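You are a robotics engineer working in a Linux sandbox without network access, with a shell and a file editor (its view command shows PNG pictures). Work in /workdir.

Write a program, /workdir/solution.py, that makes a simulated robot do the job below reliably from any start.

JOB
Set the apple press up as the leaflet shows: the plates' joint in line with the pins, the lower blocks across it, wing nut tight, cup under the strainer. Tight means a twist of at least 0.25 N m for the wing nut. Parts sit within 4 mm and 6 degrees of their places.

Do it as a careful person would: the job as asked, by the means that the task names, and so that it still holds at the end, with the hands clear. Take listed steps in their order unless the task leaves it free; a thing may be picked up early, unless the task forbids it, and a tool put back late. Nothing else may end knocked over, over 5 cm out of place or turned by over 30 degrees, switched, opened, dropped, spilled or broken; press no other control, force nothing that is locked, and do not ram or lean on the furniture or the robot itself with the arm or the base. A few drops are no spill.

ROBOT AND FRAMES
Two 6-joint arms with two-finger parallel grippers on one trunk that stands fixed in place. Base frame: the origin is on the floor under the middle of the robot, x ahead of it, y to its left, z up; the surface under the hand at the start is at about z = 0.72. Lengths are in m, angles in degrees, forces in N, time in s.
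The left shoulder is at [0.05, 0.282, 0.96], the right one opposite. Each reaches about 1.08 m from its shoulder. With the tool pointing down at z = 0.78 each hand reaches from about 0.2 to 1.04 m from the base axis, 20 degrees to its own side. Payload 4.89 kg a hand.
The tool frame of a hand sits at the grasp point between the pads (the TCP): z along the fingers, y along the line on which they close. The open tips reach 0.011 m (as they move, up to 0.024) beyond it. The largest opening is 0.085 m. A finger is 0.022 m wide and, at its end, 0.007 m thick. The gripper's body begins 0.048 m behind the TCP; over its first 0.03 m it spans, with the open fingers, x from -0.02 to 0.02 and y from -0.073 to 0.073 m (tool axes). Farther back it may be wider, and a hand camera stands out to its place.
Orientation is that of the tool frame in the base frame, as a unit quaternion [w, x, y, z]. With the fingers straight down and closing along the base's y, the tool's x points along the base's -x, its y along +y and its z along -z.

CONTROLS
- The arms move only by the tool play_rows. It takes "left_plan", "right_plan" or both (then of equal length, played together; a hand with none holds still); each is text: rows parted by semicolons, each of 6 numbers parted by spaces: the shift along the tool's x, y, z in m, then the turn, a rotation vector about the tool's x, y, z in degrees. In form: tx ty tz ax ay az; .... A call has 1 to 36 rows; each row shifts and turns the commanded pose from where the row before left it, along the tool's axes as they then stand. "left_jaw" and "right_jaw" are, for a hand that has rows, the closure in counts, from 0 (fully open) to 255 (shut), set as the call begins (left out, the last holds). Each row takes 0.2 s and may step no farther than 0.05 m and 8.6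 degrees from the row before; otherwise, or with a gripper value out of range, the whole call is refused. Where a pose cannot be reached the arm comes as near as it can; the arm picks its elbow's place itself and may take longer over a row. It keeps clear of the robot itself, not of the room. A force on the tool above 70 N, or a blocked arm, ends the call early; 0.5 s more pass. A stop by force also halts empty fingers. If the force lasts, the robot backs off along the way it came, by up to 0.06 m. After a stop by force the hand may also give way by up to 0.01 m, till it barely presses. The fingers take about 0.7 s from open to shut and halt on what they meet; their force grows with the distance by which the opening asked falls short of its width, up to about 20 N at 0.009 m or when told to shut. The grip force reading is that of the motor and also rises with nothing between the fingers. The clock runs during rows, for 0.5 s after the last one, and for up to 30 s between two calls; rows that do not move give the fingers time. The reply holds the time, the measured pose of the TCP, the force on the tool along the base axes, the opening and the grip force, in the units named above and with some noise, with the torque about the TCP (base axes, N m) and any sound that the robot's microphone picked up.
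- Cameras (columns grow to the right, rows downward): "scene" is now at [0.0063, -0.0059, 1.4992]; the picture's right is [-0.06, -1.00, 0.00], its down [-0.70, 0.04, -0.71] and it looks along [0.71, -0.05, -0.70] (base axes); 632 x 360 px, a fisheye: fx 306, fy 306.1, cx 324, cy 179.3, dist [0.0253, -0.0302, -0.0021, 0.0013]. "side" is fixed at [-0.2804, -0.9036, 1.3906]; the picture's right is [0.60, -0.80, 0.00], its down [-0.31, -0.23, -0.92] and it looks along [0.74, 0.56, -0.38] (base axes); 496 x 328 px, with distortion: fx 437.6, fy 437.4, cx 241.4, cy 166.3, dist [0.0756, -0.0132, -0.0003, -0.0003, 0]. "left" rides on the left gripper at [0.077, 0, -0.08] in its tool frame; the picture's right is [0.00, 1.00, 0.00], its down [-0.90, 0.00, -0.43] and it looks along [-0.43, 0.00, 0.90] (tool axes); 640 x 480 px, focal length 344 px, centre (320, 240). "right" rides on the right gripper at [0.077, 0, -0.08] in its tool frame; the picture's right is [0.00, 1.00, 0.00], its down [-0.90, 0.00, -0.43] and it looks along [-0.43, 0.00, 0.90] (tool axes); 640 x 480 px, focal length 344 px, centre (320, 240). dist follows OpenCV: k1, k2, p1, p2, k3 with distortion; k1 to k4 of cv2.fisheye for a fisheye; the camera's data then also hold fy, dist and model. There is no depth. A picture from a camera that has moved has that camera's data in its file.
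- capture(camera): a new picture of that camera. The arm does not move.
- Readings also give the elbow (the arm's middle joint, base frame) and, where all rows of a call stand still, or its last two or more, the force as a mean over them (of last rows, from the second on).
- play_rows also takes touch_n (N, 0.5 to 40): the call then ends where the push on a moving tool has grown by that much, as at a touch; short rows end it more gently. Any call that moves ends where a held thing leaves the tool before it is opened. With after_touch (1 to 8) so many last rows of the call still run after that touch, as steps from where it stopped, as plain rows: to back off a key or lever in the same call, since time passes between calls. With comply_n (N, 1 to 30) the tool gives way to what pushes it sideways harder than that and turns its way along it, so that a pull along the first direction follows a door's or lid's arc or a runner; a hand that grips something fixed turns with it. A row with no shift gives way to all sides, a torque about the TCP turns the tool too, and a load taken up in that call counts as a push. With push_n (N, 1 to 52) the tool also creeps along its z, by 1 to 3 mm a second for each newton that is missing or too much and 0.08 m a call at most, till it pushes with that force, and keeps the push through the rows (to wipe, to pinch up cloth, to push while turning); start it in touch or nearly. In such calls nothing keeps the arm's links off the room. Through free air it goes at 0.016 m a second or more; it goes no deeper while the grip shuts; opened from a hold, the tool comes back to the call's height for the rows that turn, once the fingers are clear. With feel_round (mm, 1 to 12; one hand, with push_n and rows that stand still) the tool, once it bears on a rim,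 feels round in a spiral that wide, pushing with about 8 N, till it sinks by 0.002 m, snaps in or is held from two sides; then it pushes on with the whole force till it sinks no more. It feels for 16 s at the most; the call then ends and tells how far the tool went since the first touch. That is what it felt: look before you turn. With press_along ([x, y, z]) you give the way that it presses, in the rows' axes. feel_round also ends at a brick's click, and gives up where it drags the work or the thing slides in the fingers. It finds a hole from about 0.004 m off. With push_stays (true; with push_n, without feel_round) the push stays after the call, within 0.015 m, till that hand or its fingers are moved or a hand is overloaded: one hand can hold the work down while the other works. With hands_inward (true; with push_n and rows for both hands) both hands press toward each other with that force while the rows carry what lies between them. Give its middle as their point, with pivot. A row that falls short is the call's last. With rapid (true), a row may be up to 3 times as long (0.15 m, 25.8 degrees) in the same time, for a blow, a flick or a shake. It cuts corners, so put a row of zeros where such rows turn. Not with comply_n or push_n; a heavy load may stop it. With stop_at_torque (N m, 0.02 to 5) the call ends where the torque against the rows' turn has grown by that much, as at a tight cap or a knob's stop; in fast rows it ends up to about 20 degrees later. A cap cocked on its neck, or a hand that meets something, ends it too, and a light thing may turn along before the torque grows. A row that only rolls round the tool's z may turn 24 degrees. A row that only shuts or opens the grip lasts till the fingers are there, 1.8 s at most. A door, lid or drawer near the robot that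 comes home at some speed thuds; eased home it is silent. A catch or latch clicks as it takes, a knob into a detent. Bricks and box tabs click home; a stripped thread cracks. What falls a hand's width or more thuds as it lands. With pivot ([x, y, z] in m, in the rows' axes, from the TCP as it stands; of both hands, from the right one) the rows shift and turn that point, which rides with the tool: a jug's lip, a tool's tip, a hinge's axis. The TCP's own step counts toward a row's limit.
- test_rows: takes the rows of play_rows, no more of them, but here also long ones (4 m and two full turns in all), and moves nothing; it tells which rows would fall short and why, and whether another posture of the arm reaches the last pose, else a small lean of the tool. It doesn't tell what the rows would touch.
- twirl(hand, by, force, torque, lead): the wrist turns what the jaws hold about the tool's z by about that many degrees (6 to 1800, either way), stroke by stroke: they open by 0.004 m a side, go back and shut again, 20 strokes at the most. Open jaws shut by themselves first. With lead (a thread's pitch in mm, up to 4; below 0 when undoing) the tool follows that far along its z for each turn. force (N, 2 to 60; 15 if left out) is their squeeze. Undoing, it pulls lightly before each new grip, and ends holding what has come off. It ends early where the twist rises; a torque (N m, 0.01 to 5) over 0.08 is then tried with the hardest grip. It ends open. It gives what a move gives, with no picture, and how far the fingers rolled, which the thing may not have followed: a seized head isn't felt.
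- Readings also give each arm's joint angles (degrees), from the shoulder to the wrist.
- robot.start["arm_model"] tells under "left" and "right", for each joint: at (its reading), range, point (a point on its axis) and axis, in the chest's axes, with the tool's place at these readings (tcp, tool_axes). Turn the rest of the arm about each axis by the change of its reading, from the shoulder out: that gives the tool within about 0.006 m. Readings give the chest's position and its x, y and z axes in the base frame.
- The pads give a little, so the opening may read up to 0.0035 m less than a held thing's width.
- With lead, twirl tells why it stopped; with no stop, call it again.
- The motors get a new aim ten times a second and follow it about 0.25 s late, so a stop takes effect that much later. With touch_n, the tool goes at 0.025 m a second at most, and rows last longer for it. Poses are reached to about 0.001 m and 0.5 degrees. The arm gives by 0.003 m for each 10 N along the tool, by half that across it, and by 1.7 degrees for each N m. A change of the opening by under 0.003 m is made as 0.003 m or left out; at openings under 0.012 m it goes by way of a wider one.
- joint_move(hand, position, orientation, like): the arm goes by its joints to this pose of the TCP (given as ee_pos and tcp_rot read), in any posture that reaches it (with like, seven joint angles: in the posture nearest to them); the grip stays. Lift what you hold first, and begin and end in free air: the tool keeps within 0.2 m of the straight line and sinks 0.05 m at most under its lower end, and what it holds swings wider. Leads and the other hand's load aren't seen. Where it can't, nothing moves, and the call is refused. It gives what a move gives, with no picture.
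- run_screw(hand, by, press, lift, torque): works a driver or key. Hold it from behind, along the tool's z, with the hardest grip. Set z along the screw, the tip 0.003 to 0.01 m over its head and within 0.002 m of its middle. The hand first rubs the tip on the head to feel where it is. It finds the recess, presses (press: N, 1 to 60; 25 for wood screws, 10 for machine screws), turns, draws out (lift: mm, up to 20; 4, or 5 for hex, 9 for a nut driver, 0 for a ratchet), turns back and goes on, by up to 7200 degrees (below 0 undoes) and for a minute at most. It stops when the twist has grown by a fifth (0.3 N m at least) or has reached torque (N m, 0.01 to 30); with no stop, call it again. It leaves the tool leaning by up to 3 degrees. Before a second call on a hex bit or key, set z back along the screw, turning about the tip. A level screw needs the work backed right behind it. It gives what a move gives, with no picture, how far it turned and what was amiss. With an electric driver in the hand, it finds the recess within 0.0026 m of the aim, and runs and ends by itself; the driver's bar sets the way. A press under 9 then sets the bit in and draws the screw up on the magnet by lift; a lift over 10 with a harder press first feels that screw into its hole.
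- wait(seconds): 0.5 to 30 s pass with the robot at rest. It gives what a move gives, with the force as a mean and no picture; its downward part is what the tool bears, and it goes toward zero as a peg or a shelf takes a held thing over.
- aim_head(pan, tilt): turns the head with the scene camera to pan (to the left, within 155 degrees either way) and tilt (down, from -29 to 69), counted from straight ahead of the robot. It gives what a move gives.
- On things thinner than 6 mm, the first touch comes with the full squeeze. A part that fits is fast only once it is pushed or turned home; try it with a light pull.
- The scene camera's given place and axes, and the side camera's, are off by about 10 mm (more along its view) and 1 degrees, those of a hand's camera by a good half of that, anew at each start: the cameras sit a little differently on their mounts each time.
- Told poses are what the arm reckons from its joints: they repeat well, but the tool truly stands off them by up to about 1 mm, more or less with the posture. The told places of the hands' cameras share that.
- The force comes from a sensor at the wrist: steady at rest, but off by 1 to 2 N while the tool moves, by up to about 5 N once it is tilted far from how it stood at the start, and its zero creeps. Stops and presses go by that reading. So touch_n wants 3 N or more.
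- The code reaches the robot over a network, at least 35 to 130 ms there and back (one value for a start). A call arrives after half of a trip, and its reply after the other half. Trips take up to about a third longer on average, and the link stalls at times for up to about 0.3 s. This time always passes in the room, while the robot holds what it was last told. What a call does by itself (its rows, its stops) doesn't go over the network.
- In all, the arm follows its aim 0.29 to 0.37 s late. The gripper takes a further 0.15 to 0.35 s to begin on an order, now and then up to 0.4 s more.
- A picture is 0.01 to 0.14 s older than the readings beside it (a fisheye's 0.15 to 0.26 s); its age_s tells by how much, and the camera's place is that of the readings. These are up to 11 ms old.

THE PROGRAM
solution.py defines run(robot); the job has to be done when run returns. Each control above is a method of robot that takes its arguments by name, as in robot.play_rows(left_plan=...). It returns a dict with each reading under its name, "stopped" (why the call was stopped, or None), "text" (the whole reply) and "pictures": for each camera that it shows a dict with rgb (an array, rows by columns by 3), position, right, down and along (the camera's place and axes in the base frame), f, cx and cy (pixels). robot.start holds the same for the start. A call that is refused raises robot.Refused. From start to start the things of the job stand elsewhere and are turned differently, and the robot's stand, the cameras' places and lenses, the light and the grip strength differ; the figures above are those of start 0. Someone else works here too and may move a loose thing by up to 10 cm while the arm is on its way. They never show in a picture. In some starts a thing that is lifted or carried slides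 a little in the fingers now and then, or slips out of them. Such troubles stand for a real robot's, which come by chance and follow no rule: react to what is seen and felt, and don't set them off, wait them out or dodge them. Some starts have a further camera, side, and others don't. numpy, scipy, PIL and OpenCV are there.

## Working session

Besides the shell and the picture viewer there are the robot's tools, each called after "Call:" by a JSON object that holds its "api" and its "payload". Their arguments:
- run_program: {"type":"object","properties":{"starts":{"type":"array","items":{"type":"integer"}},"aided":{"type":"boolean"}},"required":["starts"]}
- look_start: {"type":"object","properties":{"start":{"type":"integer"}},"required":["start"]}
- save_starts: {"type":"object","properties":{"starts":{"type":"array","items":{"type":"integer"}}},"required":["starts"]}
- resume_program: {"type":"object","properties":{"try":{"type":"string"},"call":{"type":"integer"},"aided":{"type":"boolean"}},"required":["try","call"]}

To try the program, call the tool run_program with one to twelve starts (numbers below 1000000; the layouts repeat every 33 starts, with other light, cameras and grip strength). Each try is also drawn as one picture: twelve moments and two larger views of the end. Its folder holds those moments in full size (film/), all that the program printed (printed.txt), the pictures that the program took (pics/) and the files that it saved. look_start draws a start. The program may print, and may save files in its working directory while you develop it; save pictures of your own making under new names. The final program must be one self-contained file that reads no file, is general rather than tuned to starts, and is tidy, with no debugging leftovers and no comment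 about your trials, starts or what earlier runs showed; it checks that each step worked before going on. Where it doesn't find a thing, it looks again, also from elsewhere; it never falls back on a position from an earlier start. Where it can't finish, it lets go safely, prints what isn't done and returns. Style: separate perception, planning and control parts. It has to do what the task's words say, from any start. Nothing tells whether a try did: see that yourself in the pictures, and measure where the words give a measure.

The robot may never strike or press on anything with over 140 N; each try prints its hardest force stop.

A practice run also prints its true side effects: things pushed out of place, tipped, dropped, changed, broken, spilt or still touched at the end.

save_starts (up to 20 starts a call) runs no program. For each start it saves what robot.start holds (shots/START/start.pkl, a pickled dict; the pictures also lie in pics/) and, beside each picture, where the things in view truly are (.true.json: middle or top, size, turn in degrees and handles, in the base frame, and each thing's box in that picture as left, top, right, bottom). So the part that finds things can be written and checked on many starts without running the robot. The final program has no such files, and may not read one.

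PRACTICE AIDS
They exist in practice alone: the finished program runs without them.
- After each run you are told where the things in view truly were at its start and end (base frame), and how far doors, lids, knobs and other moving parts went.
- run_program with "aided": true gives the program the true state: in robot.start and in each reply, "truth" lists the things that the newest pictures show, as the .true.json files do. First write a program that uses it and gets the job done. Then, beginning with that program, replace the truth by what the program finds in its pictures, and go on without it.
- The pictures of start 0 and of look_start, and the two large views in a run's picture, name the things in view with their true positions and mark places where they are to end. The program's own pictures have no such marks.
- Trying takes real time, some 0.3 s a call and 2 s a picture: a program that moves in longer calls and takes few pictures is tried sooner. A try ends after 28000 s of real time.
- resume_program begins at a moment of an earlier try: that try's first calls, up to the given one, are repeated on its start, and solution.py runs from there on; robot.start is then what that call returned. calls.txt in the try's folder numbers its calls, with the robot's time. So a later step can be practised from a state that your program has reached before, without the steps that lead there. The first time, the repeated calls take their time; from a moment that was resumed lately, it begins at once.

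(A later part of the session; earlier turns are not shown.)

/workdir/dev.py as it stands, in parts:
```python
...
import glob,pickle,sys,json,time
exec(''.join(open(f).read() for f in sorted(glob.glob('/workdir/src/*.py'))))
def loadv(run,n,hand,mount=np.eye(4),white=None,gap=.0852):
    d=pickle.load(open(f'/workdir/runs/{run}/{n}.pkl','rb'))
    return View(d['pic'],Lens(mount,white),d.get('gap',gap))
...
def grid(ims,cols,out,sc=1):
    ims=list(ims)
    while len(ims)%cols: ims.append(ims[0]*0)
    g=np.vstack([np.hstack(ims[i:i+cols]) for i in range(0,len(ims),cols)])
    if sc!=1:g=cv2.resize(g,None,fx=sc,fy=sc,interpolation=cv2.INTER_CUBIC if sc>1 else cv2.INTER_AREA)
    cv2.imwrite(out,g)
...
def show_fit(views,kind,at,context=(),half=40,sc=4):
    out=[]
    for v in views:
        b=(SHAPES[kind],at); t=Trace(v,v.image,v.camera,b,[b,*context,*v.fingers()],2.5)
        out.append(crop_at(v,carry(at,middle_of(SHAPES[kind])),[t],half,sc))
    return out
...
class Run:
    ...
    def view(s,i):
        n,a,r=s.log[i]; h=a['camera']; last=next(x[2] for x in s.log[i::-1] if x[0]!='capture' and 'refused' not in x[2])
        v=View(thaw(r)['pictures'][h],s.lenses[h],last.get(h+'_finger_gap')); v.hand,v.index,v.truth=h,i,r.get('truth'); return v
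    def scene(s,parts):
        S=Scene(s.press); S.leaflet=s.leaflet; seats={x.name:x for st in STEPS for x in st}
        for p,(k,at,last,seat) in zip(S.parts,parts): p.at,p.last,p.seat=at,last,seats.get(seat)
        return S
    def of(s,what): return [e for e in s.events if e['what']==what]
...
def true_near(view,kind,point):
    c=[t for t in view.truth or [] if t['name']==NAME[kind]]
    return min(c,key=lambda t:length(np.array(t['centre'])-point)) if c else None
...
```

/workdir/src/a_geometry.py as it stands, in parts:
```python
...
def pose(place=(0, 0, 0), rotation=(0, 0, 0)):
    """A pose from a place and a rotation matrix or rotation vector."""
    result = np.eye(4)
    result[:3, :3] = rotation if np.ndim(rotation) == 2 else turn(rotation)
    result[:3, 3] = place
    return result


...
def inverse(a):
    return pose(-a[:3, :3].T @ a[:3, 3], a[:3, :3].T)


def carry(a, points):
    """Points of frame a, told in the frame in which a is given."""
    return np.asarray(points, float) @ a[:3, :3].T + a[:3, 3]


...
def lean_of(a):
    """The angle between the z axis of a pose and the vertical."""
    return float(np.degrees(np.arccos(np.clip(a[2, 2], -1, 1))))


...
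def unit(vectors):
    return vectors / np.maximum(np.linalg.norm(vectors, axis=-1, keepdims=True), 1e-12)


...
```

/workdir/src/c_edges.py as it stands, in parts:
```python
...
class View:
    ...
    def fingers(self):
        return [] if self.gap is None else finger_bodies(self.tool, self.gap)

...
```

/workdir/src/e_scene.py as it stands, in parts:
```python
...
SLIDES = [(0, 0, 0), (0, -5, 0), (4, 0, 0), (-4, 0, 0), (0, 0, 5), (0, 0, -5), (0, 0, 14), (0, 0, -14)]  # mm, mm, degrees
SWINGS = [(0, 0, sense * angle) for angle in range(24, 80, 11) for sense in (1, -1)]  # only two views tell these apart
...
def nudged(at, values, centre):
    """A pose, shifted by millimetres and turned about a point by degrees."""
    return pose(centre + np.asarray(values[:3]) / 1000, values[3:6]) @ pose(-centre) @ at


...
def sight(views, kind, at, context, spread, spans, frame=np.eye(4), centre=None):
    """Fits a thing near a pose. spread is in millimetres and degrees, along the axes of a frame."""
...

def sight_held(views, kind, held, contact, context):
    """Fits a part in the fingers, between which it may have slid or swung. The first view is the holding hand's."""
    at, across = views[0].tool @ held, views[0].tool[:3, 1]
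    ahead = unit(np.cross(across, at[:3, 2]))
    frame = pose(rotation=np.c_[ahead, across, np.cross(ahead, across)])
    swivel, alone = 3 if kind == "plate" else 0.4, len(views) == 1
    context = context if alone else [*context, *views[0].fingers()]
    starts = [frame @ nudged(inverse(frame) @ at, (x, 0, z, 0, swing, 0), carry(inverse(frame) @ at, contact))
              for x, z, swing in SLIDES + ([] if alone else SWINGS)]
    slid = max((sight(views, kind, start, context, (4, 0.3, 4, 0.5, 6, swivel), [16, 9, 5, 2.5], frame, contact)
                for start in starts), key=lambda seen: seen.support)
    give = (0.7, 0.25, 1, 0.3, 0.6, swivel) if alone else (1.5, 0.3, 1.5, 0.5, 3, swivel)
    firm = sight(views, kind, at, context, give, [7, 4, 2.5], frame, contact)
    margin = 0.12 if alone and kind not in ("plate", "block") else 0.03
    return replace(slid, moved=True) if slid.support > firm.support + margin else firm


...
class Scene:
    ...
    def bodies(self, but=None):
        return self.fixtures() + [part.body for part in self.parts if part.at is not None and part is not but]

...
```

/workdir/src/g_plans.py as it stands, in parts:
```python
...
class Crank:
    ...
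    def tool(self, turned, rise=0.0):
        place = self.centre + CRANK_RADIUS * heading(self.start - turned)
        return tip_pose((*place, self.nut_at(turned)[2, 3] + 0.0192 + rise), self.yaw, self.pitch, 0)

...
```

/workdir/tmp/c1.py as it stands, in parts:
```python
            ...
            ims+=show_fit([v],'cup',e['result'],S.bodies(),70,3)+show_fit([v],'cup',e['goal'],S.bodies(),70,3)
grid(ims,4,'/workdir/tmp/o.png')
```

Call:
{"api": "run_program", "payload": {"starts": [17,18,21,14,10,26,30,31,32,0,9,11], "aided": true}}

```text
start 17: the program ran to its end; ended at 377 s after 148 calls; force stops 0; side effects: none; picture: runs/026_start17/film.png
truly, at the start (base frame, m): basket pin middle [0.678, 0.404, 0.757], turned -84.0 degrees; basket pin middle [0.726, 0.409, 0.757], turned -84.0 degrees; half plate middle [0.828, 0.249, 0.736], turned -61.0 degrees; half plate middle [0.905, 0.427, 0.736], turned -81.0 degrees; oak block middle [0.654, -0.258, 0.731], turned -91.0 degrees; oak block middle [0.554, -0.351, 0.731], turned 107.0 degrees; oak block middle [0.714, -0.263, 0.731], turned -80.0 degrees; oak block middle [0.589, -0.128, 0.731], turned 49.0 degrees; iron pressure disc middle [0.984, 0.144, 0.729], turned -112.0 degrees; brass washer middle [0.769, -0.33, 0.724], turned -89.0 degrees; little strainer middle [0.867, -0.522, 0.73], turned 125.0 degrees; green enamel cup middle [0.816, -0.256, 0.744], turned -87.0 degrees; wing nut middle [0.883, -0.317, 0.735], turned 0.0 degrees; pin holder middle [0.702, 0.406, 0.737], turned 6.0 degrees
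truly, at the end (base frame, m): basket pin middle [0.787, 0.131, 0.858], turned -160.0 degrees; basket pin middle [0.787, -0.042, 0.858], turned -159.0 degrees; half plate middle [0.828, 0.249, 0.736], turned -61.0 degrees; half plate middle [0.905, 0.427, 0.736], turned -81.0 degrees; oak block middle [0.654, -0.258, 0.731], turned -91.0 degrees; oak block middle [0.554, -0.351, 0.731], turned 107.0 degrees; oak block middle [0.714, -0.263, 0.731], turned -80.0 degrees; oak block middle [0.589, -0.128, 0.731], turned 49.0 degrees; iron pressure disc middle [0.984, 0.144, 0.729], turned -112.0 degrees; brass washer middle [0.769, -0.33, 0.724], turned -89.0 degrees; little strainer middle [0.867, -0.522, 0.73], turned 125.0 degrees; green enamel cup middle [0.816, -0.256, 0.744], turned -87.0 degrees; wing nut middle [0.883, -0.317, 0.735], turned 0.0 degrees; leaflet middle [1.048, -0.331, 0.853], turned -90.0 degrees
ABORT

start 18: the program ran to its end; ended at 353 s after 136 calls; force stops 0; side effects: none; picture: runs/026_start18/film.png
truly, at the start (base frame, m): basket pin middle [0.652, 0.268, 0.757], turned -73.0 degrees; basket pin middle [0.698, 0.282, 0.757], turned -73.0 degrees; half plate middle [0.628, 0.031, 0.736], turned 81.0 degrees; half plate middle [1.043, 0.103, 0.736], turned -102.0 degrees; oak block middle [0.843, -0.439, 0.731], turned 25.0 degrees; oak block middle [0.76, -0.559, 0.731], turned -48.0 degrees; oak block middle [0.939, -0.471, 0.731], turned 109.0 degrees; oak block middle [0.674, -0.374, 0.731], turned -97.0 degrees; iron pressure disc middle [0.776, 0.136, 0.729], turned 33.0 degrees; brass washer middle [0.631, -0.286, 0.724], turned 53.0 degrees; little strainer middle [0.828, -0.314, 0.73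], turned 6.0 degrees; green enamel cup middle [0.922, -0.319, 0.744], turned 3.0 degrees; wing nut middle [0.75, -0.642, 0.735], turned -1.0 degrees
truly, at the end (base frame, m): basket pin middle [0.837, 0.031, 0.858], turned -152.0 degrees; basket pin middle [0.837, -0.141, 0.858], turned -29.0 degrees; half plate middle [0.628, 0.031, 0.736], turned 81.0 degrees; half plate middle [1.043, 0.103, 0.736], turned -102.0 degrees; oak block middle [0.843, -0.439, 0.731], turned 25.0 degrees; oak block middle [0.76, -0.559, 0.731], turned -48.0 degrees; oak block middle [0.939, -0.471, 0.731], turned 109.0 degrees; oak block middle [0.674, -0.374, 0.731], turned -97.0 degrees; iron pressure disc middle [0.776, 0.136, 0.729], turned 33.0 degrees; brass washer middle [0.631, -0.286, 0.724], turned 53.0 degrees; little strainer middle [0.828, -0.314, 0.73], turned 6.0 degrees; green enamel cup middle [0.922, -0.319, 0.744], turned 3.0 degrees; wing nut middle [0.75, -0.642, 0.735], turned -1.0 degrees; leaflet middle [1.155, -0.291, 0.853], turned -80.0 degrees
ABORT

start 21: the program ran to its end; ended at 306 s after 118 calls; force stops 0; side effects: none; picture: runs/026_start21/film.png
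truly, at the start (base frame, m): basket pin middle [0.536, 0.358, 0.757], turned -87.0 degrees; basket pin middle [0.584, 0.361, 0.757], turned -87.0 degrees; half plate middle [0.499, 0.182, 0.736], turned -81.0 degrees; half plate middle [0.75, 0.338, 0.736], turned -35.0 degrees; oak block middle [0.768, -0.24, 0.731], turned -23.0 degrees; oak block middle [0.75, -0.349, 0.731], turned 114.0 degrees; oak block middle [0.836, -0.006, 0.731], turned 104.0 degrees; oak block middle [0.511, -0.216, 0.731], turned -76.0 degrees; iron pressure disc middle [0.931, 0.406, 0.729], turned 27.0 degrees; brass washer middle [0.48, -0.101, 0.724], turned 103.0 degrees; little strainer middle [0.765, -0.162, 0.73], turned 151.0 degrees; green enamel cup middle [0.65, -0.259, 0.744], turned -172.0 degrees; wing nut middle [0.531, -0.339, 0.735], turned -47.0 degrees; pin holder middle [0.56, 0.359, 0.737], turned 3.0 degrees
truly, at the end (base frame, m): basket pin middle [0.687, 0.009, 0.858], turned -152.0 degrees; basket pin middle [0.686, 0.181, 0.858], turned 155.0 degrees; half plate middle [0.499, 0.182, 0.736], turned -81.0 degrees; half plate middle [0.75, 0.338, 0.736], turned -35.0 degrees; oak block middle [0.768, -0.24, 0.731], turned -23.0 degrees; oak block middle [0.75, -0.349, 0.731], turned 114.0 degrees; oak block middle [0.836, -0.006, 0.731], turned 104.0 degrees; oak block middle [0.511, -0.216, 0.731], turned -76.0 degrees; brass washer middle [0.48, -0.101, 0.724], turned 103.0 degrees; little strainer middle [0.765, -0.162, 0.73], turned 151.0 degrees; green enamel cup middle [0.65, -0.259, 0.744], turned -172.0 degrees; wing nut middle [0.531, -0.339, 0.735], turned -47.0 degrees; leaflet middle [0.955, -0.306, 0.853], turned -92.0 degrees; pin holder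 middle [0.56, 0.359, 0.737], turned 3.0 degrees
ABORT

start 14: the program ran to its end; ended at 300 s after 116 calls; force stops 0; side effects: none; picture: runs/026_start14/film.png
truly, at the start (base frame, m): basket pin middle [0.629, 0.269, 0.757], turned -112.0 degrees; basket pin middle [0.674, 0.251, 0.757], turned -112.0 degrees; half plate middle [0.956, 0.008, 0.736], turned 97.0 degrees; half plate middle [0.627, 0.125, 0.736], turned 125.0 degrees; oak block middle [0.82, -0.411, 0.731], turned -164.0 degrees; oak block middle [0.69, -0.63, 0.731], turned 26.0 degrees; oak block middle [0.514, -0.41, 0.731], turned 53.0 degrees; oak block middle [0.891, -0.585, 0.731], turned -47.0 degrees; iron pressure disc middle [0.835, 0.243, 0.729], turned -150.0 degrees; brass washer middle [0.601, -0.366, 0.724], turned -53.0 degrees; little strainer middle [0.603, -0.503, 0.73], turned -126.0 degrees; green enamel cup middle [0.543, -0.223, 0.744], turned -40.0 degrees; wing nut middle [0.601, -0.043, 0.735], turned -69.0 degrees; pin holder middle [0.652, 0.26, 0.737], turned -22.0 degrees
truly, at the end (base frame, m): basket pin middle [0.737, -0.191, 0.858], turned -30.0 degrees; basket pin middle [0.737, -0.019, 0.858], turned -170.0 degrees; half plate middle [0.956, 0.008, 0.736], turned 97.0 degrees; half plate middle [0.627, 0.125, 0.736], turned 125.0 degrees; oak block middle [0.82, -0.411, 0.731], turned -164.0 degrees; oak block middle [0.69, -0.63, 0.731], turned 26.0 degrees; oak block middle [0.514, -0.41, 0.731], turned 53.0 degrees; oak block middle [0.891, -0.585, 0.731], turned -47.0 degrees; iron pressure disc middle [0.835, 0.243, 0.729], turned -150.0 degrees; brass washer middle [0.601, -0.366, 0.724], turned -53.0 degrees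; little strainer middle [0.603, -0.503, 0.73], turned -126.0 degrees; green enamel cup middle [0.543, -0.223, 0.744], turned -40.0 degrees; wing nut middle [0.601, -0.043, 0.735], turned -69.0 degrees; leaflet middle [1.062, -0.434, 0.853], turned -96.0 degrees
ABORT

start 10: the program ran to its end; ended at 308 s after 116 calls; force stops 0; side effects: none; picture: runs/026_start10/film.png
truly, at the start (base frame, m): basket pin middle [0.658, 0.365, 0.757], turned -111.0 degrees; basket pin middle [0.703, 0.347, 0.757], turned -111.0 degrees; half plate middle [0.742, 0.21, 0.736], turned -45.0 degrees; half plate middle [0.767, 0.471, 0.736], turned 1.0 degrees; oak block middle [0.798, -0.277, 0.731], turned 68.0 degrees; oak block middle [0.57, -0.435, 0.731], turned 6.0 degrees; oak block middle [0.783, -0.482, 0.731], turned -145.0 degrees; oak block middle [0.857, -0.394, 0.731], turned -15.0 degrees; iron pressure disc middle [1.022, 0.101, 0.729], turned -160.0 degrees; brass washer middle [0.78, -0.574, 0.724], turned 130.0 degrees; little strainer middle [0.876, -0.307, 0.73], turned 172.0 degrees; green enamel cup middle [0.632, -0.087, 0.744], turned -44.0 degrees; wing nut middle [0.684, -0.282, 0.735], turned 105.0 degrees; pin holder middle [0.68, 0.356, 0.737], turned -21.0 degrees
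truly, at the end (base frame, m): basket pin middle [0.787, 0.081, 0.858], turned 129.0 degrees; basket pin middle [0.787, -0.091, 0.858], turned -131.0 degrees; half plate middle [0.742, 0.21, 0.736], turned -45.0 degrees; half plate middle [0.767, 0.471, 0.736], turned 1.0 degrees; oak block middle [0.798, -0.277, 0.731], turned 68.0 degrees; oak block middle [0.57, -0.435, 0.731], turned 6.0 degrees; oak block middle [0.783, -0.482, 0.731], turned -145.0 degrees; oak block middle [0.857, -0.394, 0.731], turned -15.0 degrees; iron pressure disc middle [1.022, 0.101, 0.729], turned -160.0 degrees; brass washer middle [0.78, -0.574, 0.724], turned 130.0 degrees; little strainer middle [0.876, -0.307, 0.73], turned 172.0 degrees; green enamel cup middle [0.632, -0.087, 0.744], turned -44.0 degrees; wing nut middle [0.684, -0.282, 0.735], turned 105.0 degrees; leaflet middle [1.086, -0.265, 0.853], turned -78.0 degrees
ABORT

start 26: the program ran to its end; ended at 315 s after 112 calls; force stops 0; side effects: none; picture: runs/026_start26/film.png
truly, at the start (base frame, m): basket pin middle [0.703, 0.372, 0.757], turned -82.0 degrees; basket pin middle [0.75, 0.378, 0.757], turned -82.0 degrees; half plate middle [0.916, 0.352, 0.736], turned 35.0 degrees; half plate middle [1.008, 0.148, 0.736], turned -95.0 degrees; oak block middle [0.551, -0.448, 0.731], turned -45.0 degrees; oak block middle [0.932, -0.474, 0.731], turned 82.0 degrees; oak block middle [0.646, -0.232, 0.731], turned 28.0 degrees; oak block middle [0.725, -0.439, 0.731], turned -70.0 degrees; iron pressure disc middle [0.715, 0.245, 0.729], turned -175.0 degrees; brass washer middle [0.672, -0.097, 0.724], turned 127.0 degrees; little strainer middle [0.83, -0.465, 0.73], turned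 -17.0 degrees; green enamel cup middle [0.926, -0.28, 0.744], turned -148.0 degrees; wing nut middle [0.652, 0.032, 0.735], turned -132.0 degrees; pin holder middle [0.726, 0.375, 0.737], turned 8.0 degrees
truly, at the end (base frame, m): basket pin middle [0.837, 0.081, 0.858], turned 153.0 degrees; basket pin middle [0.837, -0.091, 0.858], turned -97.0 degrees; half plate middle [1.008, 0.148, 0.736], turned -95.0 degrees; oak block middle [0.551, -0.448, 0.731], turned -45.0 degrees; oak block middle [0.932, -0.474, 0.731], turned 82.0 degrees; oak block middle [0.646, -0.232, 0.731], turned 28.0 degrees; oak block middle [0.725, -0.439, 0.731], turned -70.0 degrees; iron pressure disc middle [0.715, 0.245, 0.729], turned -175.0 degrees; brass washer middle [0.672, -0.097, 0.724], turned 127.0 degrees; little strainer middle [0.83, -0.465, 0.73], turned -17.0 degrees; green enamel cup middle [0.926, -0.28, 0.744], turned -148.0 degrees; wing nut middle [0.652, 0.032, 0.735], turned -132.0 degrees; leaflet middle [1.124, -0.362, 0.853], turned -82.0 degrees
ABORT

start 30: the program ran to its end; ended at 494 s after 194 calls; force stops 0; side effects: none; picture: runs/026_start30/film.png
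truly, at the start (base frame, m): basket pin middle [0.661, 0.392, 0.757], turned -99.0 degrees; basket pin middle [0.708, 0.385, 0.757], turned -99.0 degrees; half plate middle [0.784, 0.261, 0.736], turned 15.0 degrees; half plate middle [0.922, 0.372, 0.736], turned 168.0 degrees; oak block middle [0.862, -0.544, 0.731], turned 164.0 degrees; oak block middle [0.608, -0.452, 0.731], turned 178.0 degrees; oak block middle [0.945, -0.395, 0.731], turned 148.0 degrees; oak block middle [0.663, -0.236, 0.731], turned 98.0 degrees; iron pressure disc middle [1.012, 0.159, 0.729], turned -18.0 degrees; brass washer middle [0.592, -0.29, 0.724], turned -19.0 degrees; little strainer middle [0.573, -0.133, 0.73], turned 4.0 degrees; green enamel cup middle [0.808, -0.283, 0.744], turned 115.0 degrees; wing nut middle [0.595, -0.029, 0.735], turned 34.0 degrees
truly, at the end (base frame, m): basket pin middle [0.787, 0.131, 0.858], turned 135.0 degrees; basket pin middle [0.787, -0.041, 0.858], turned 145.0 degrees; half plate middle [0.784, 0.261, 0.736], turned 15.0 degrees; half plate middle [0.922, 0.372, 0.736], turned 168.0 degrees; oak block middle [0.862, -0.544, 0.731], turned 164.0 degrees; oak block middle [0.608, -0.452, 0.731], turned 178.0 degrees; oak block middle [0.945, -0.395, 0.731], turned 148.0 degrees; oak block middle [0.663, -0.236, 0.731], turned 98.0 degrees; iron pressure disc middle [1.012, 0.159, 0.729], turned -18.0 degrees; brass washer middle [0.592, -0.29, 0.724], turned -19.0 degrees; little strainer middle [0.573, -0.133, 0.73], turned 4.0 degrees; green enamel cup middle [0.808, -0.283, 0.744], turned 115.0 degrees; wing nut middle [0.595, -0.029, 0.735], turned 34.0 degrees; leaflet middle [1.159, -0.178, 0.853], turned -101.0 degrees
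[158] Trying again: the part has slipped out of the fingers.
ABORT

start 31: the program ran to its end; ended at 278 s after 110 calls; force stops 0; side effects: none; picture: runs/026_start31/film.png
truly, at the start (base frame, m): basket pin middle [0.833, 0.31, 0.757], turned -84.0 degrees; basket pin middle [0.881, 0.315, 0.757], turned -84.0 degrees; half plate middle [0.657, 0.266, 0.736], turned -107.0 degrees; half plate middle [0.997, 0.208, 0.736], turned 174.0 degrees; oak block middle [0.866, -0.507, 0.731], turned 103.0 degrees; oak block middle [0.764, -0.279, 0.731], turned 166.0 degrees; oak block middle [0.746, -0.577, 0.731], turned -13.0 degrees; oak block middle [0.717, -0.405, 0.731], turned -133.0 degrees; iron pressure disc middle [1.042, 0.334, 0.729], turned -142.0 degrees; brass washer middle [0.62, -0.181, 0.724], turned 17.0 degrees; little strainer middle [0.859, -0.4, 0.73], turned 41.0 degrees; green enamel cup middle [0.588, -0.252, 0.744], turned 179.0 degrees; wing nut middle [0.6, 0.008, 0.735], turned -104.0 degrees
truly, at the end (base frame, m): basket pin middle [0.786, -0.091, 0.858], turned -81.0 degrees; half plate middle [0.657, 0.266, 0.736], turned -107.0 degrees; half plate middle [0.997, 0.208, 0.736], turned 174.0 degrees; oak block middle [0.866, -0.507, 0.731], turned 103.0 degrees; oak block middle [0.764, -0.279, 0.731], turned 166.0 degrees; oak block middle [0.746, -0.577, 0.731], turned -13.0 degrees; oak block middle [0.717, -0.405, 0.731], turned -133.0 degrees; iron pressure disc middle [1.042, 0.334, 0.729], turned -142.0 degrees; brass washer middle [0.62, -0.181, 0.724], turned 17.0 degrees; little strainer middle [0.859, -0.4, 0.73], turned 41.0 degrees; green enamel cup middle [0.588, -0.252, 0.744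], turned 179.0 degrees; wing nut middle [0.6, 0.008, 0.735], turned -104.0 degrees; leaflet middle [1.079, -0.293, 0.853], turned -90.0 degrees
ABORT

start 32: the program ran to its end; ended at 284 s after 109 calls; force stops 0; side effects: none; picture: runs/026_start32/film.png
truly, at the start (base frame, m): basket pin middle [0.715, 0.311, 0.757], turned -58.0 degrees; basket pin middle [0.756, 0.337, 0.757], turned -58.0 degrees; half plate middle [0.708, 0.19, 0.736], turned 79.0 degrees; half plate middle [0.909, 0.216, 0.736], turned 42.0 degrees; oak block middle [0.971, -0.408, 0.731], turned -129.0 degrees; oak block middle [0.706, -0.494, 0.731], turned -166.0 degrees; oak block middle [0.67, -0.399, 0.731], turned 74.0 degrees; oak block middle [0.923, -0.641, 0.731], turned 169.0 degrees; iron pressure disc middle [0.92, 0.427, 0.729], turned -9.0 degrees; brass washer middle [0.729, -0.261, 0.724], turned -25.0 degrees; little strainer middle [0.921, -0.327, 0.73], turned -95.0 degrees; green enamel cup middle [0.886, -0.242, 0.744], turned 56.0 degrees; wing nut middle [0.799, -0.309, 0.735], turned -69.0 degrees
truly, at the end (base frame, m): basket pin middle [0.837, 0.08, 0.858], turned -173.0 degrees; basket pin middle [0.837, -0.091, 0.858], turned -70.0 degrees; half plate middle [0.708, 0.19, 0.736], turned 79.0 degrees; half plate middle [0.909, 0.216, 0.736], turned 42.0 degrees; oak block middle [0.971, -0.408, 0.731], turned -129.0 degrees; oak block middle [0.706, -0.494, 0.731], turned -166.0 degrees; oak block middle [0.67, -0.399, 0.731], turned 74.0 degrees; oak block middle [0.923, -0.641, 0.731], turned 169.0 degrees; iron pressure disc middle [0.92, 0.427, 0.729], turned -9.0 degrees; brass washer middle [0.729, -0.261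, 0.724], turned -25.0 degrees; little strainer middle [0.921, -0.327, 0.73], turned -95.0 degrees; green enamel cup middle [0.886, -0.242, 0.744], turned 56.0 degrees; wing nut middle [0.799, -0.309, 0.735], turned -69.0 degrees; leaflet middle [1.157, -0.219, 0.853], turned -82.0 degrees
ABORT

start 0: the program ran to its end; ended at 278 s after 108 calls; force stops 0; side effects: none; picture: runs/026_start0/film.png
truly, at the start (base frame, m): basket pin middle [0.783, 0.407, 0.757], turned -104.0 degrees; basket pin middle [0.83, 0.395, 0.757], turned -104.0 degrees; half plate middle [0.766, 0.18, 0.736], turned 20.0 degrees; half plate middle [0.613, 0.311, 0.736], turned 61.0 degrees; oak block middle [0.844, -0.537, 0.731], turned -167.0 degrees; oak block middle [0.555, -0.504, 0.731], turned 47.0 degrees; oak block middle [0.694, -0.405, 0.731], turned -3.0 degrees; oak block middle [0.579, -0.232, 0.731], turned 24.0 degrees; iron pressure disc middle [0.9, 0.201, 0.729], turned 95.0 degrees; brass washer middle [0.835, -0.405, 0.724], turned 68.0 degrees; little strainer middle [0.912, -0.131, 0.73], turned 156.0 degrees; green enamel cup middle [0.612, -0.146, 0.744], turned -67.0 degrees; wing nut middle [0.61, -0.061, 0.735], turned 19.0 degrees
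truly, at the end (base frame, m): basket pin middle [0.787, -0.091, 0.858], turned -113.0 degrees; basket pin middle [0.787, 0.081, 0.858], turned 136.0 degrees; half plate middle [0.766, 0.18, 0.736], turned 20.0 degrees; half plate middle [0.613, 0.311, 0.736], turned 61.0 degrees; oak block middle [0.844, -0.537, 0.731], turned -167.0 degrees; oak block middle [0.555, -0.504, 0.731], turned 47.0 degrees; oak block middle [0.694, -0.405, 0.731], turned -3.0 degrees; oak block middle [0.579, -0.232, 0.731], turned 24.0 degrees; iron pressure disc middle [0.9, 0.201, 0.729], turned 95.0 degrees; brass washer middle [0.835, -0.405, 0.724], turned 68.0 degrees; little strainer middle [0.912, -0.131, 0.73], turned 156.0 degrees; green enamel cup middle [0.612, -0.146, 0.744], turned -67.0 degrees; wing nut middle [0.61, -0.061, 0.735], turned 19.0 degrees; leaflet middle [1.094, -0.224, 0.853], turned -102.0 degrees
ABORT

start 9: the program ran to its end; ended at 402 s after 143 calls; force stops 0; side effects: none; picture: runs/026_start9/film.png
truly, at the start (base frame, m): basket pin middle [0.784, 0.328, 0.757], turned -124.0 degrees; basket pin middle [0.824, 0.301, 0.757], turned -124.0 degrees; half plate middle [1.054, 0.256, 0.736], turned -36.0 degrees; half plate middle [0.66, 0.466, 0.736], turned -58.0 degrees; oak block middle [0.822, -0.479, 0.731], turned -134.0 degrees; oak block middle [0.554, -0.44, 0.731], turned -92.0 degrees; oak block middle [0.583, -0.157, 0.731], turned -72.0 degrees; oak block middle [0.734, -0.223, 0.731], turned 119.0 degrees; iron pressure disc middle [0.835, 0.592, 0.729], turned 5.0 degrees; brass washer middle [0.973, -0.259, 0.724], turned 50.0 degrees; little strainer middle [0.798, -0.398, 0.73], turned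 -80.0 degrees; green enamel cup middle [0.986, -0.174, 0.744], turned 86.0 degrees; wing nut middle [0.587, 0.054, 0.735], turned 8.0 degrees
truly, at the end (base frame, m): basket pin middle [0.787, 0.01, 0.858], turned -101.0 degrees; basket pin middle [0.787, 0.181, 0.858], turned 157.0 degrees; half plate middle [1.054, 0.256, 0.736], turned -36.0 degrees; half plate middle [0.66, 0.466, 0.736], turned -58.0 degrees; oak block middle [0.822, -0.479, 0.731], turned -134.0 degrees; oak block middle [0.554, -0.44, 0.731], turned -92.0 degrees; oak block middle [0.583, -0.157, 0.731], turned -72.0 degrees; oak block middle [0.734, -0.223, 0.731], turned 119.0 degrees; iron pressure disc middle [0.835, 0.592, 0.729], turned 5.0 degrees; brass washer middle [0.973, -0.259, 0.724], turned 50.0 degrees; little strainer middle [0.798, -0.398, 0.73], turned -80.0 degrees; green enamel cup middle [0.986, -0.174, 0.744], turned 86.0 degrees; wing nut middle [0.587, 0.054, 0.735], turned 8.0 degrees; pin holder middle [0.804, 0.314, 0.737], turned -34.0 degrees; leaflet middle [1.162, -0.189, 0.853], turned -83.0 degrees
[87] Trying again: the part has slipped out of the fingers.
[106] Trying again: the part has slipped out of the fingers.
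ABORT

start 11: the program ran to its end; ended at 301 s after 117 calls; force stops 0; side effects: none; picture: runs/026_start11/film.png
truly, at the start (base frame, m): basket pin middle [0.732, 0.165, 0.757], turned -69.0 degrees; basket pin middle [0.777, 0.182, 0.757], turned -69.0 degrees; half plate middle [0.57, -0.135, 0.736], turned 62.0 degrees; half plate middle [1.053, 0.044, 0.736], turned -136.0 degrees; oak block middle [0.755, -0.627, 0.731], turned -173.0 degrees; oak block middle [0.58, -0.61, 0.731], turned -36.0 degrees; oak block middle [0.847, -0.56, 0.731], turned 3.0 degrees; oak block middle [0.613, -0.338, 0.731], turned 177.0 degrees; iron pressure disc middle [0.887, 0.313, 0.729], turned -151.0 degrees; brass washer middle [0.913, -0.359, 0.724], turned -145.0 degrees; little strainer middle [0.893, -0.486, 0.73], turned -5.0 degrees; green enamel cup middle [0.762, -0.376, 0.744], turned -19.0 degrees; wing nut middle [0.631, -0.391, 0.735], turned 1.0 degrees
truly, at the end (base frame, m): basket pin middle [0.787, -0.019, 0.858], turned -132.0 degrees; basket pin middle [0.787, -0.191, 0.858], turned 9.0 degrees; half plate middle [0.57, -0.135, 0.736], turned 62.0 degrees; half plate middle [1.053, 0.044, 0.736], turned -136.0 degrees; oak block middle [0.755, -0.627, 0.731], turned -173.0 degrees; oak block middle [0.58, -0.61, 0.731], turned -36.0 degrees; oak block middle [0.847, -0.56, 0.731], turned 3.0 degrees; oak block middle [0.613, -0.338, 0.731], turned 177.0 degrees; iron pressure disc middle [0.887, 0.313, 0.729], turned -151.0 degrees; brass washer middle [0.913, -0.359, 0.724], turned -145.0 degrees; little strainer middle [0.893, -0.486, 0.73], turned -5.0 degrees; green enamel cup middle [0.762, -0.376,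 0.744], turned -19.0 degrees; wing nut middle [0.631, -0.391, 0.735], turned 1.0 degrees; leaflet middle [1.088, -0.442, 0.853], turned -98.0 degrees; pin holder middle [0.755, 0.173, 0.737], turned 21.0 degrees
ABORT
```

```bash
cd /workdir; cat > tmp/p2.py <<'EOF'
import sys; sys.path.insert(0,'/workdir')
from dev import *
ims=[]
for d in sorted(glob.glob('/workdir/runs/'+sys.argv[1]+'_*')):
    R=Run(d.split('/')[-1]); drift={e['index']:e['drift'] for e in R.of('anchor')}; low=R.of('lower'); print(R.name)
    for e in R.of('sight_held'):
        if e['kind']!='pin' or 'result' not in e: continue
        V=[R.view(i) for i in e['views']]
        for v in V[1:]: v.lens=replace(v.lens,drift=drift[v.index])
        t=true_near(V[-1],'pin',V[0].tool[:3,3]) or true_near(V[0],'pin',V[0].tool[:3,3]); at=e['result']; mid=carry(at,(0,0,.0334)); ax=np.array([unit(np.cross(V[0].tool[:3,1],(0,0,1))),V[0].tool[:3,1],(0,0,1)])
        nxt=next((l for l in low if l['call']>=e['end']),{})
        print('  ',e['views'],round(e['support'],2),'err',(ax@(mid-t['centre'])*1e3).round(1),'tilt',round(lean_of(at),1),t['tilt'],nxt.get('result') if len(V)>1 else '')
        if len(V)>1: ims+=show_fit(V[1:],'pin',at,R.scene(e['parts']).bodies()+V[0].fingers(),45,2)
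grid(ims,9,'/workdir/tmp/o.png')
EOF
python tmp/p2.py 026; grep -h anchor runs/026*/debug.txt | head -12
```

```text
026_start0
   [63] 0.87 err [-2.3 -0.8  1.8] tilt 14.2 13 
   [63, 66] 0.79 err [-0.9 -0.8  1.3] tilt 13.5 13 True
   [93] 0.89 err [-1.1  0.9  0.7] tilt 0.8 1 
   [93, 96] 0.83 err [-0.8  0.8  0.6] tilt 1.2 1 True
026_start10
   [71] 0.83 err [-0.1  0.1 -0.3] tilt 0.2 1 
   [71, 74] 0.83 err [-0.3  0.1 -0.3] tilt 0.6 0 True
   [101] 0.86 err [ 1.2 -0.5 -1.9] tilt 0.2 4 
   [101, 104] 0.87 err [-0.6 -0.5 -0. ] tilt 2.9 4 True
026_start11
   [68] 0.83 err [-0.3 -0.4 -0.1] tilt 0.7 1 
   [68, 72] 0.86 err [-0.3 -0.4  0.2] tilt 1.1 1 True
   [100] 0.83 err [1.2 0.5 0.2] tilt 13.7 13 
   [100, 105] 0.85 err [0.1 0.5 0.9] tilt 13.9 13 True
026_start14
   [66] 0.9 err [-1.7 -1.2 -0. ] tilt 10.3 9 
   [66, 69] 0.87 err [-3.5 -1.2  0.5] tilt 10.1 9 True
   [101] 0.81 err [1.3 0.1 0. ] tilt 0.8 1 
   [101, 104] 0.83 err [ 1.8  0.1 -0.4] tilt 0.9 1 True
026_start17
   [88] 0.81 err [-1.6 -0.4 -0.1] tilt 6.6 8 
   [88, 93] 0.72 err [-0.8 -0.4 -1.4] tilt 7.3 8 True
   [118] 0.84 err [-0.3 -0.  -1.1] tilt 8.1 7 
   [118, 121] 0.69 err [0.2 0.  0.2] tilt 12.3 7 False
   [133] 0.79 err [-1.5 -0.6 -0.7] tilt 3.4 5 
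   [133, 136] 0.75 err [-0.6 -0.5 -0.3] tilt 0.7 5 True
026_start18
   [68] 0.75 err [-0.6  0.7  1.2] tilt 7.1 7 
   [68, 71] 0.76 err [-1.4  0.7  2.2] tilt 7.0 8 True
   [99] 0.73 err [-3.6 -0.8  0.8] tilt 0.1 8 
   [99, 105] 0.76 err [-0.1 -0.6  1.5] tilt 9.1 8 False
   [121] 0.75 err [-2.5 -0.8  1.1] tilt 9.3 3 
   [121, 124] 0.74 err [ 0.6 -0.7  0.1] tilt 4.2 3 True
026_start21
   [68] 0.78 err [-1.7 -0.6  0.4] tilt 1.1 2 
   [68, 74] 0.82 err [-2.4 -0.7  1.4] tilt 1.4 2 True
   [101] 0.7 err [-1.2 -0.8 -1.2] tilt 0.1 2 
   [101, 105] 0.79 err [-1.1 -0.9  1.4] tilt 2.0 2 True
026_start26
   [67] 0.84 err [ 0.1  0.9 -0.1] tilt 1.0 1 
   [67, 70] 0.87 err [0.8 0.9 0.3] tilt 1.4 1 True
   [95] 0.84 err [ 2.  -0.3 -0.5] tilt 10.7 10 
   [95, 98] 0.86 err [ 2.2 -0.3 -0.6] tilt 10.5 10 True
026_start30
   [125] 0.76 err [ 2.5 -0.7 -1.1] tilt 0.4 7 
   [125, 131] 0.82 err [-1.9 -0.6  1.7] tilt 5.9 7 True
   [177] 0.85 err [-0.9 -1.7  0.8] tilt 12.6 12 
   [177, 180] 0.77 err [-0.5 -1.7  0.7] tilt 12.9 12 True
026_start31
   [63] 0.81 err [ 1.5  0.3 -0.4] tilt 10.8 10 
   [63, 66] 0.77 err [-0.3  0.1  1. ] tilt 10.8 10 True
   [93] 0.8 err [1.1 0.5 0.8] tilt 0.7 1 
   [93, 97] 0.76 err [1.2 0.5 0.9] tilt 1.3 1 True
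026_start32
   [66] 0.79 err [ 1.1  0.2 -1.9] tilt 0.7 3 
   [66, 69] 0.84 err [-0.8  0.1 -1.8] tilt 2.7 3 True
   [94] 0.89 err [ 1.6 -0.2 -2.6] tilt 8.4 8 
   [94, 97] 0.89 err [-0.1 -0.7 -2. ] tilt 8.6 8 True
026_start9
   [59] 0.77 err [-1.2  0.5  0.9] tilt 0.7 1 
   [59, 62] 0.82 err [-0.8  0.5  1.1] tilt 1.4 1 True
   [128] 0.8 err [ 0.7 -0.9  1.8] tilt 14.2 11 
   [128, 131] 0.76 err [ 0.3 -0.9  1.4] tilt 11.6 11 True
[66]    anchor [0.4 0.1 0.8] [-0.   0.1  0. ]
[96]    anchor [ 0.1 -0.  -0.9] [-0. -0.  0.]
[74]    anchor [ 1.2  0.7 -0.8] [ 0.  -0.1 -0. ]
[104]    anchor [ 0.4  0.2 -1.5] [ 0. -0. -0.]
[72]    anchor [0.8 0.7 0.1] [0.1 0.  0.1]
[105]    anchor [0.3 0.5 0.1] [ 0.  -0.1 -0. ]
[69]    anchor [ 1.4  0.7 -0.5] [-0.  -0.  -0.1]
[104]    anchor [ 0.6  0.4 -0.7] [ 0.1 -0.1 -0. ]
[93]    anchor [0.5 0.5 0.3] [-0.   0.  -0.1]
[121]    anchor [ 0.1  0.7 -0.3] [-0.  -0.  -0.1]
[136]    anchor [-0.   0.6 -0.9] [ 0. -0. -0.]
[71]    anchor [1.4 1.3 0. ] [ 0.1 -0.  -0.1]
```

View /workdir/tmp/o.png

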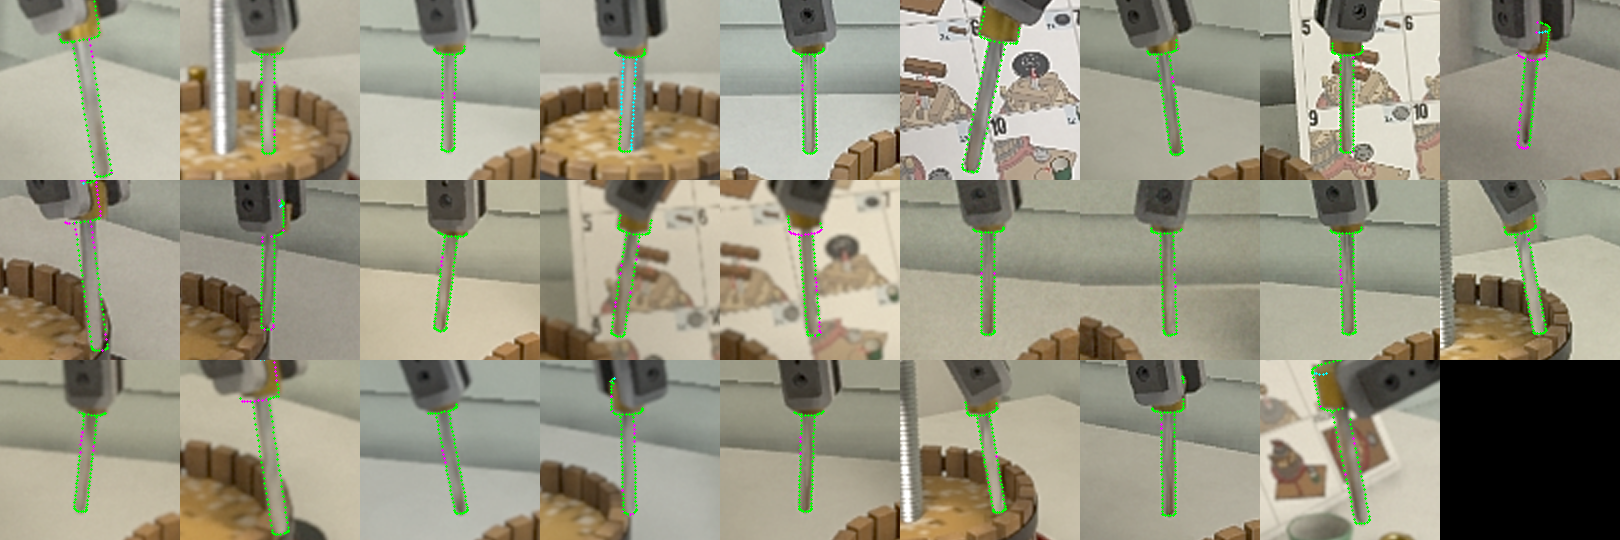

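```bash
cd /workdir; cat > tmp/p3.py <<'EOF'
import sys; sys.path.insert(0,'/workdir')
from dev import *
cases=[]
for d in sorted(glob.glob('/workdir/runs/026_*')):
    R=Run(d.split('/')[-1]); drift={e['index']:e['drift'] for e in R.of('anchor')}
    for e in R.of('sight_held'):
        if e['kind']!='pin' or 'result' not in e or len(e['views'])<2: continue
        V=[R.view(i) for i in e['views']]
        for v in V[1:]: v.lens=replace(v.lens,drift=drift[v.index])
        t=true_near(V[-1],'pin',V[0].tool[:3,3]) or true_near(V[0],'pin',V[0].tool[:3,3])
        cases.append((R.name,V,e,t,R.scene(e['parts']).bodies()))
def variant(views,kind,held,contact,context,mode):
    at, across = views[0].tool @ held, views[0].tool[:3, 1]
    ahead = unit(np.cross(across, at[:3, 2])); frame = pose(rotation=np.c_[ahead, across, np.cross(ahead, across)])
    context=[*context,*views[0].fingers()]
    starts = [frame @ nudged(inverse(frame) @ at, (x, 0, z, 0, swing, 0), carry(inverse(frame) @ at, contact)) for x, z, swing in SLIDES+SWINGS]
    if mode==0: return sight_held(views,kind,held,contact,context)
    side=[sight(views[1:],kind,s,context,(4,.3,4,.3,6,.4),[10,5,2.5],frame,contact) for s in starts]
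    side=sorted(side,key=lambda s:-s.support)[:4]
    if mode==1: return side[0]
    sp={2:(1,.4,1,.5,1,.4),3:(2,.4,2,.5,2,.4)}[mode]
    return max((sight(views,kind,s.at,context,sp,[6,4,2.5],frame,contact) for s in side),key=lambda s:s.support)
res=[]
for n,V,e,t,ctx in cases:
    row=[]
    for m in range(4):
        s=variant(V,'pin',e['held'],e['contact'],ctx,m); ax=np.array([unit(np.cross(V[0].tool[:3,1],(0,0,1))),V[0].tool[:3,1],(0,0,1)])
        row.append([s.support,*(ax@(carry(s.at,(0,0,.0334))-t['centre'])*1e3),lean_of(s.at)-t['tilt']])
    res.append(row); print(n,e['index'],' | '.join(f'{r[0]:.2f} {r[1]:5.1f} {r[2]:5.1f} {r[3]:5.1f} {r[4]:5.1f}' for r in row))
res=np.array(res); print(res.mean(0).round(2)); print(res.std(0).round(2))
EOF
time python tmp/p3.py
```

```text
026_start0 63 0.79  -0.9  -0.8   1.3   0.5 | 0.76  -0.5  -1.2   1.5   0.2 | 0.79  -0.9  -0.8   1.3   0.5 | 0.79  -0.9  -0.8   1.3   0.5
026_start0 93 0.83  -0.8   0.8   0.6   0.2 | 0.78  -0.6   1.0   1.1  -0.9 | 0.83  -0.8   0.9   0.6   0.1 | 0.83  -0.8   0.8   0.6   0.2
026_start10 71 0.83  -0.3   0.1  -0.3   0.6 | 0.84  -0.2   0.3   0.0   0.9 | 0.83  -0.3   0.1  -0.3   0.6 | 0.83  -0.3   0.1  -0.3   0.6
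026_start10 101 0.87  -0.6  -0.5  -0.0  -1.1 | 0.78   3.6  -0.4   0.0   0.1 | 0.81   2.8  -0.4  -0.5  -0.1 | 0.81   2.8  -0.4  -0.5  -0.0
026_start11 68 0.86  -0.3  -0.4   0.2   0.1 | 0.89  -0.2  -0.6   0.5  -0.7 | 0.86  -0.3  -0.4   0.2   0.0 | 0.86  -0.3  -0.4   0.2   0.1
026_start11 100 0.85   0.1   0.5   0.9   0.9 | 0.93   0.5   1.2   1.5   0.6 | 0.84   0.1   0.5   0.9   0.8 | 0.84   0.1   0.5   0.9   0.9
026_start14 66 0.87  -3.5  -1.2   0.5   1.1 | 0.88  -3.6  -0.8   0.8  -0.4 | 0.87  -3.5  -1.2   0.4   0.9 | 0.87  -3.5  -1.2   0.5   1.1
026_start14 101 0.83   1.8   0.1  -0.4  -0.1 | 0.90   2.2   0.4   0.2  -0.3 | 0.83   1.9   0.1  -0.5  -0.2 | 0.83   1.9   0.1  -0.5  -0.1
026_start17 88 0.72  -0.8  -0.4  -1.4  -0.7 | 0.77  -0.0  -0.6   1.7  -0.4 | 0.69  -0.3  -0.4   1.7   0.4 | 0.69  -0.3  -0.4   1.7   0.7
026_start17 118 0.69   0.2   0.0   0.2   5.3 | 0.78   0.5   0.4   1.7  -1.3 | 0.68   1.0   0.1   1.8  -1.0 | 0.69   1.0   0.1   1.7  -1.0
026_start17 133 0.75  -0.6  -0.5  -0.3  -4.3 | 0.79  -0.1  -0.1   1.2  -0.8 | 0.75  -0.7  -0.6  -0.3  -4.2 | 0.75  -0.6  -0.6  -0.3  -4.3
026_start18 68 0.76  -1.4   0.7   2.2  -1.0 | 0.90  -1.4   0.9   2.2  -0.1 | 0.79  -1.4   0.7   2.2  -0.6 | 0.79  -1.4   0.7   2.2  -0.6
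026_start18 99 0.76  -0.1  -0.6   1.5   1.1 | 0.79  -0.1  -1.0   2.4   0.1 | 0.76  -0.1  -0.6   1.4   0.9 | 0.76  -0.1  -0.6   1.5   1.1
026_start18 121 0.74   0.6  -0.7   0.1   1.2 | 0.82   0.6  -1.1   2.5   0.3 | 0.76   0.5  -0.7   0.8  -0.4 | 0.76   0.5  -0.7   0.7  -0.3
026_start21 68 0.82  -2.4  -0.7   1.4  -0.6 | 0.86  -2.5   0.1   1.7  -1.4 | 0.82  -2.4  -0.7   1.5  -0.6 | 0.82  -2.4  -0.7   1.5  -0.6
026_start21 101 0.79  -1.1  -0.9   1.4   0.0 | 0.84  -1.0  -0.5   1.8  -0.7 | 0.80  -1.2  -0.9   1.6   0.0 | 0.80  -1.2  -0.9   1.7   0.1
026_start26 67 0.87   0.8   0.9   0.3   0.4 | 0.89   1.1   0.2   0.6  -0.5 | 0.87   0.8   0.9   0.3   0.3 | 0.87   0.8   0.9   0.3   0.4
026_start26 95 0.86   2.2  -0.3  -0.6   0.5 | 0.91   2.2  -0.2  -0.1   0.1 | 0.86   2.2  -0.3  -0.6   0.5 | 0.86   2.2  -0.3  -0.5   0.6
026_start30 125 0.82  -1.9  -0.6   1.7  -1.1 | 0.79  -1.7  -0.4   1.9   0.0 | 0.82  -1.9  -0.6   1.6  -0.9 | 0.82  -1.9  -0.6   1.7  -1.0
026_start30 177 0.77  -0.5  -1.7   0.7   0.9 | 0.77  -0.6  -1.2   2.1  -1.7 | 0.76  -0.3  -1.7   0.5   0.2 | 0.77  -0.4  -1.7   0.5   0.5
026_start31 63 0.77  -0.3   0.1   1.0   0.8 | 0.79  -0.2  -0.1   1.2   0.1 | 0.77  -0.3   0.1   0.9   0.7 | 0.77  -0.3   0.1   1.0   0.9
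026_start31 93 0.76   1.2   0.5   0.9   0.3 | 0.74   1.6   0.8   1.8   0.2 | 0.76   1.2   0.5   1.0   0.3 | 0.76   1.2   0.5   1.0   0.3
026_start32 66 0.84  -0.8   0.1  -1.8  -0.3 | 0.87  -0.8  -0.1  -1.8  -0.1 | 0.84  -0.8   0.2  -1.8  -0.2 | 0.84  -0.8   0.2  -1.8  -0.3
026_start32 94 0.89  -0.1  -0.7  -2.0   0.6 | 0.93  -0.1  -0.4  -1.3  -0.1 | 0.89  -0.1  -0.7  -2.0   0.5 | 0.89  -0.1  -0.7  -2.0   0.6
026_start9 59 0.82  -0.8   0.5   1.1   0.4 | 0.89  -0.8   1.0   1.4  -0.2 | 0.81  -0.8   0.5   1.0   0.1 | 0.82  -0.8   0.5   1.0   0.3
026_start9 128 0.76   0.3  -0.9   1.4   0.6 | 0.82   0.5  -0.5   2.0  -0.1 | 0.76   0.3  -0.9   1.4   0.5 | 0.76   0.3  -0.9   1.4   0.6
[[ 0.8  -0.38 -0.25  0.4   0.25]
 [ 0.83 -0.06 -0.11  1.09 -0.27]
 [ 0.8  -0.2  -0.25  0.58 -0.03]
 [ 0.8  -0.2  -0.25  0.6   0.05]]
[[0.05 1.19 0.64 1.05 1.49]
 [0.06 1.46 0.7  1.06 0.59]
 [0.05 1.35 0.64 1.06 0.98]
 [0.05 1.35 0.64 1.05 1.05]]
real	3m21.108s
user	3m8.679s
sys	0m1.779s
```

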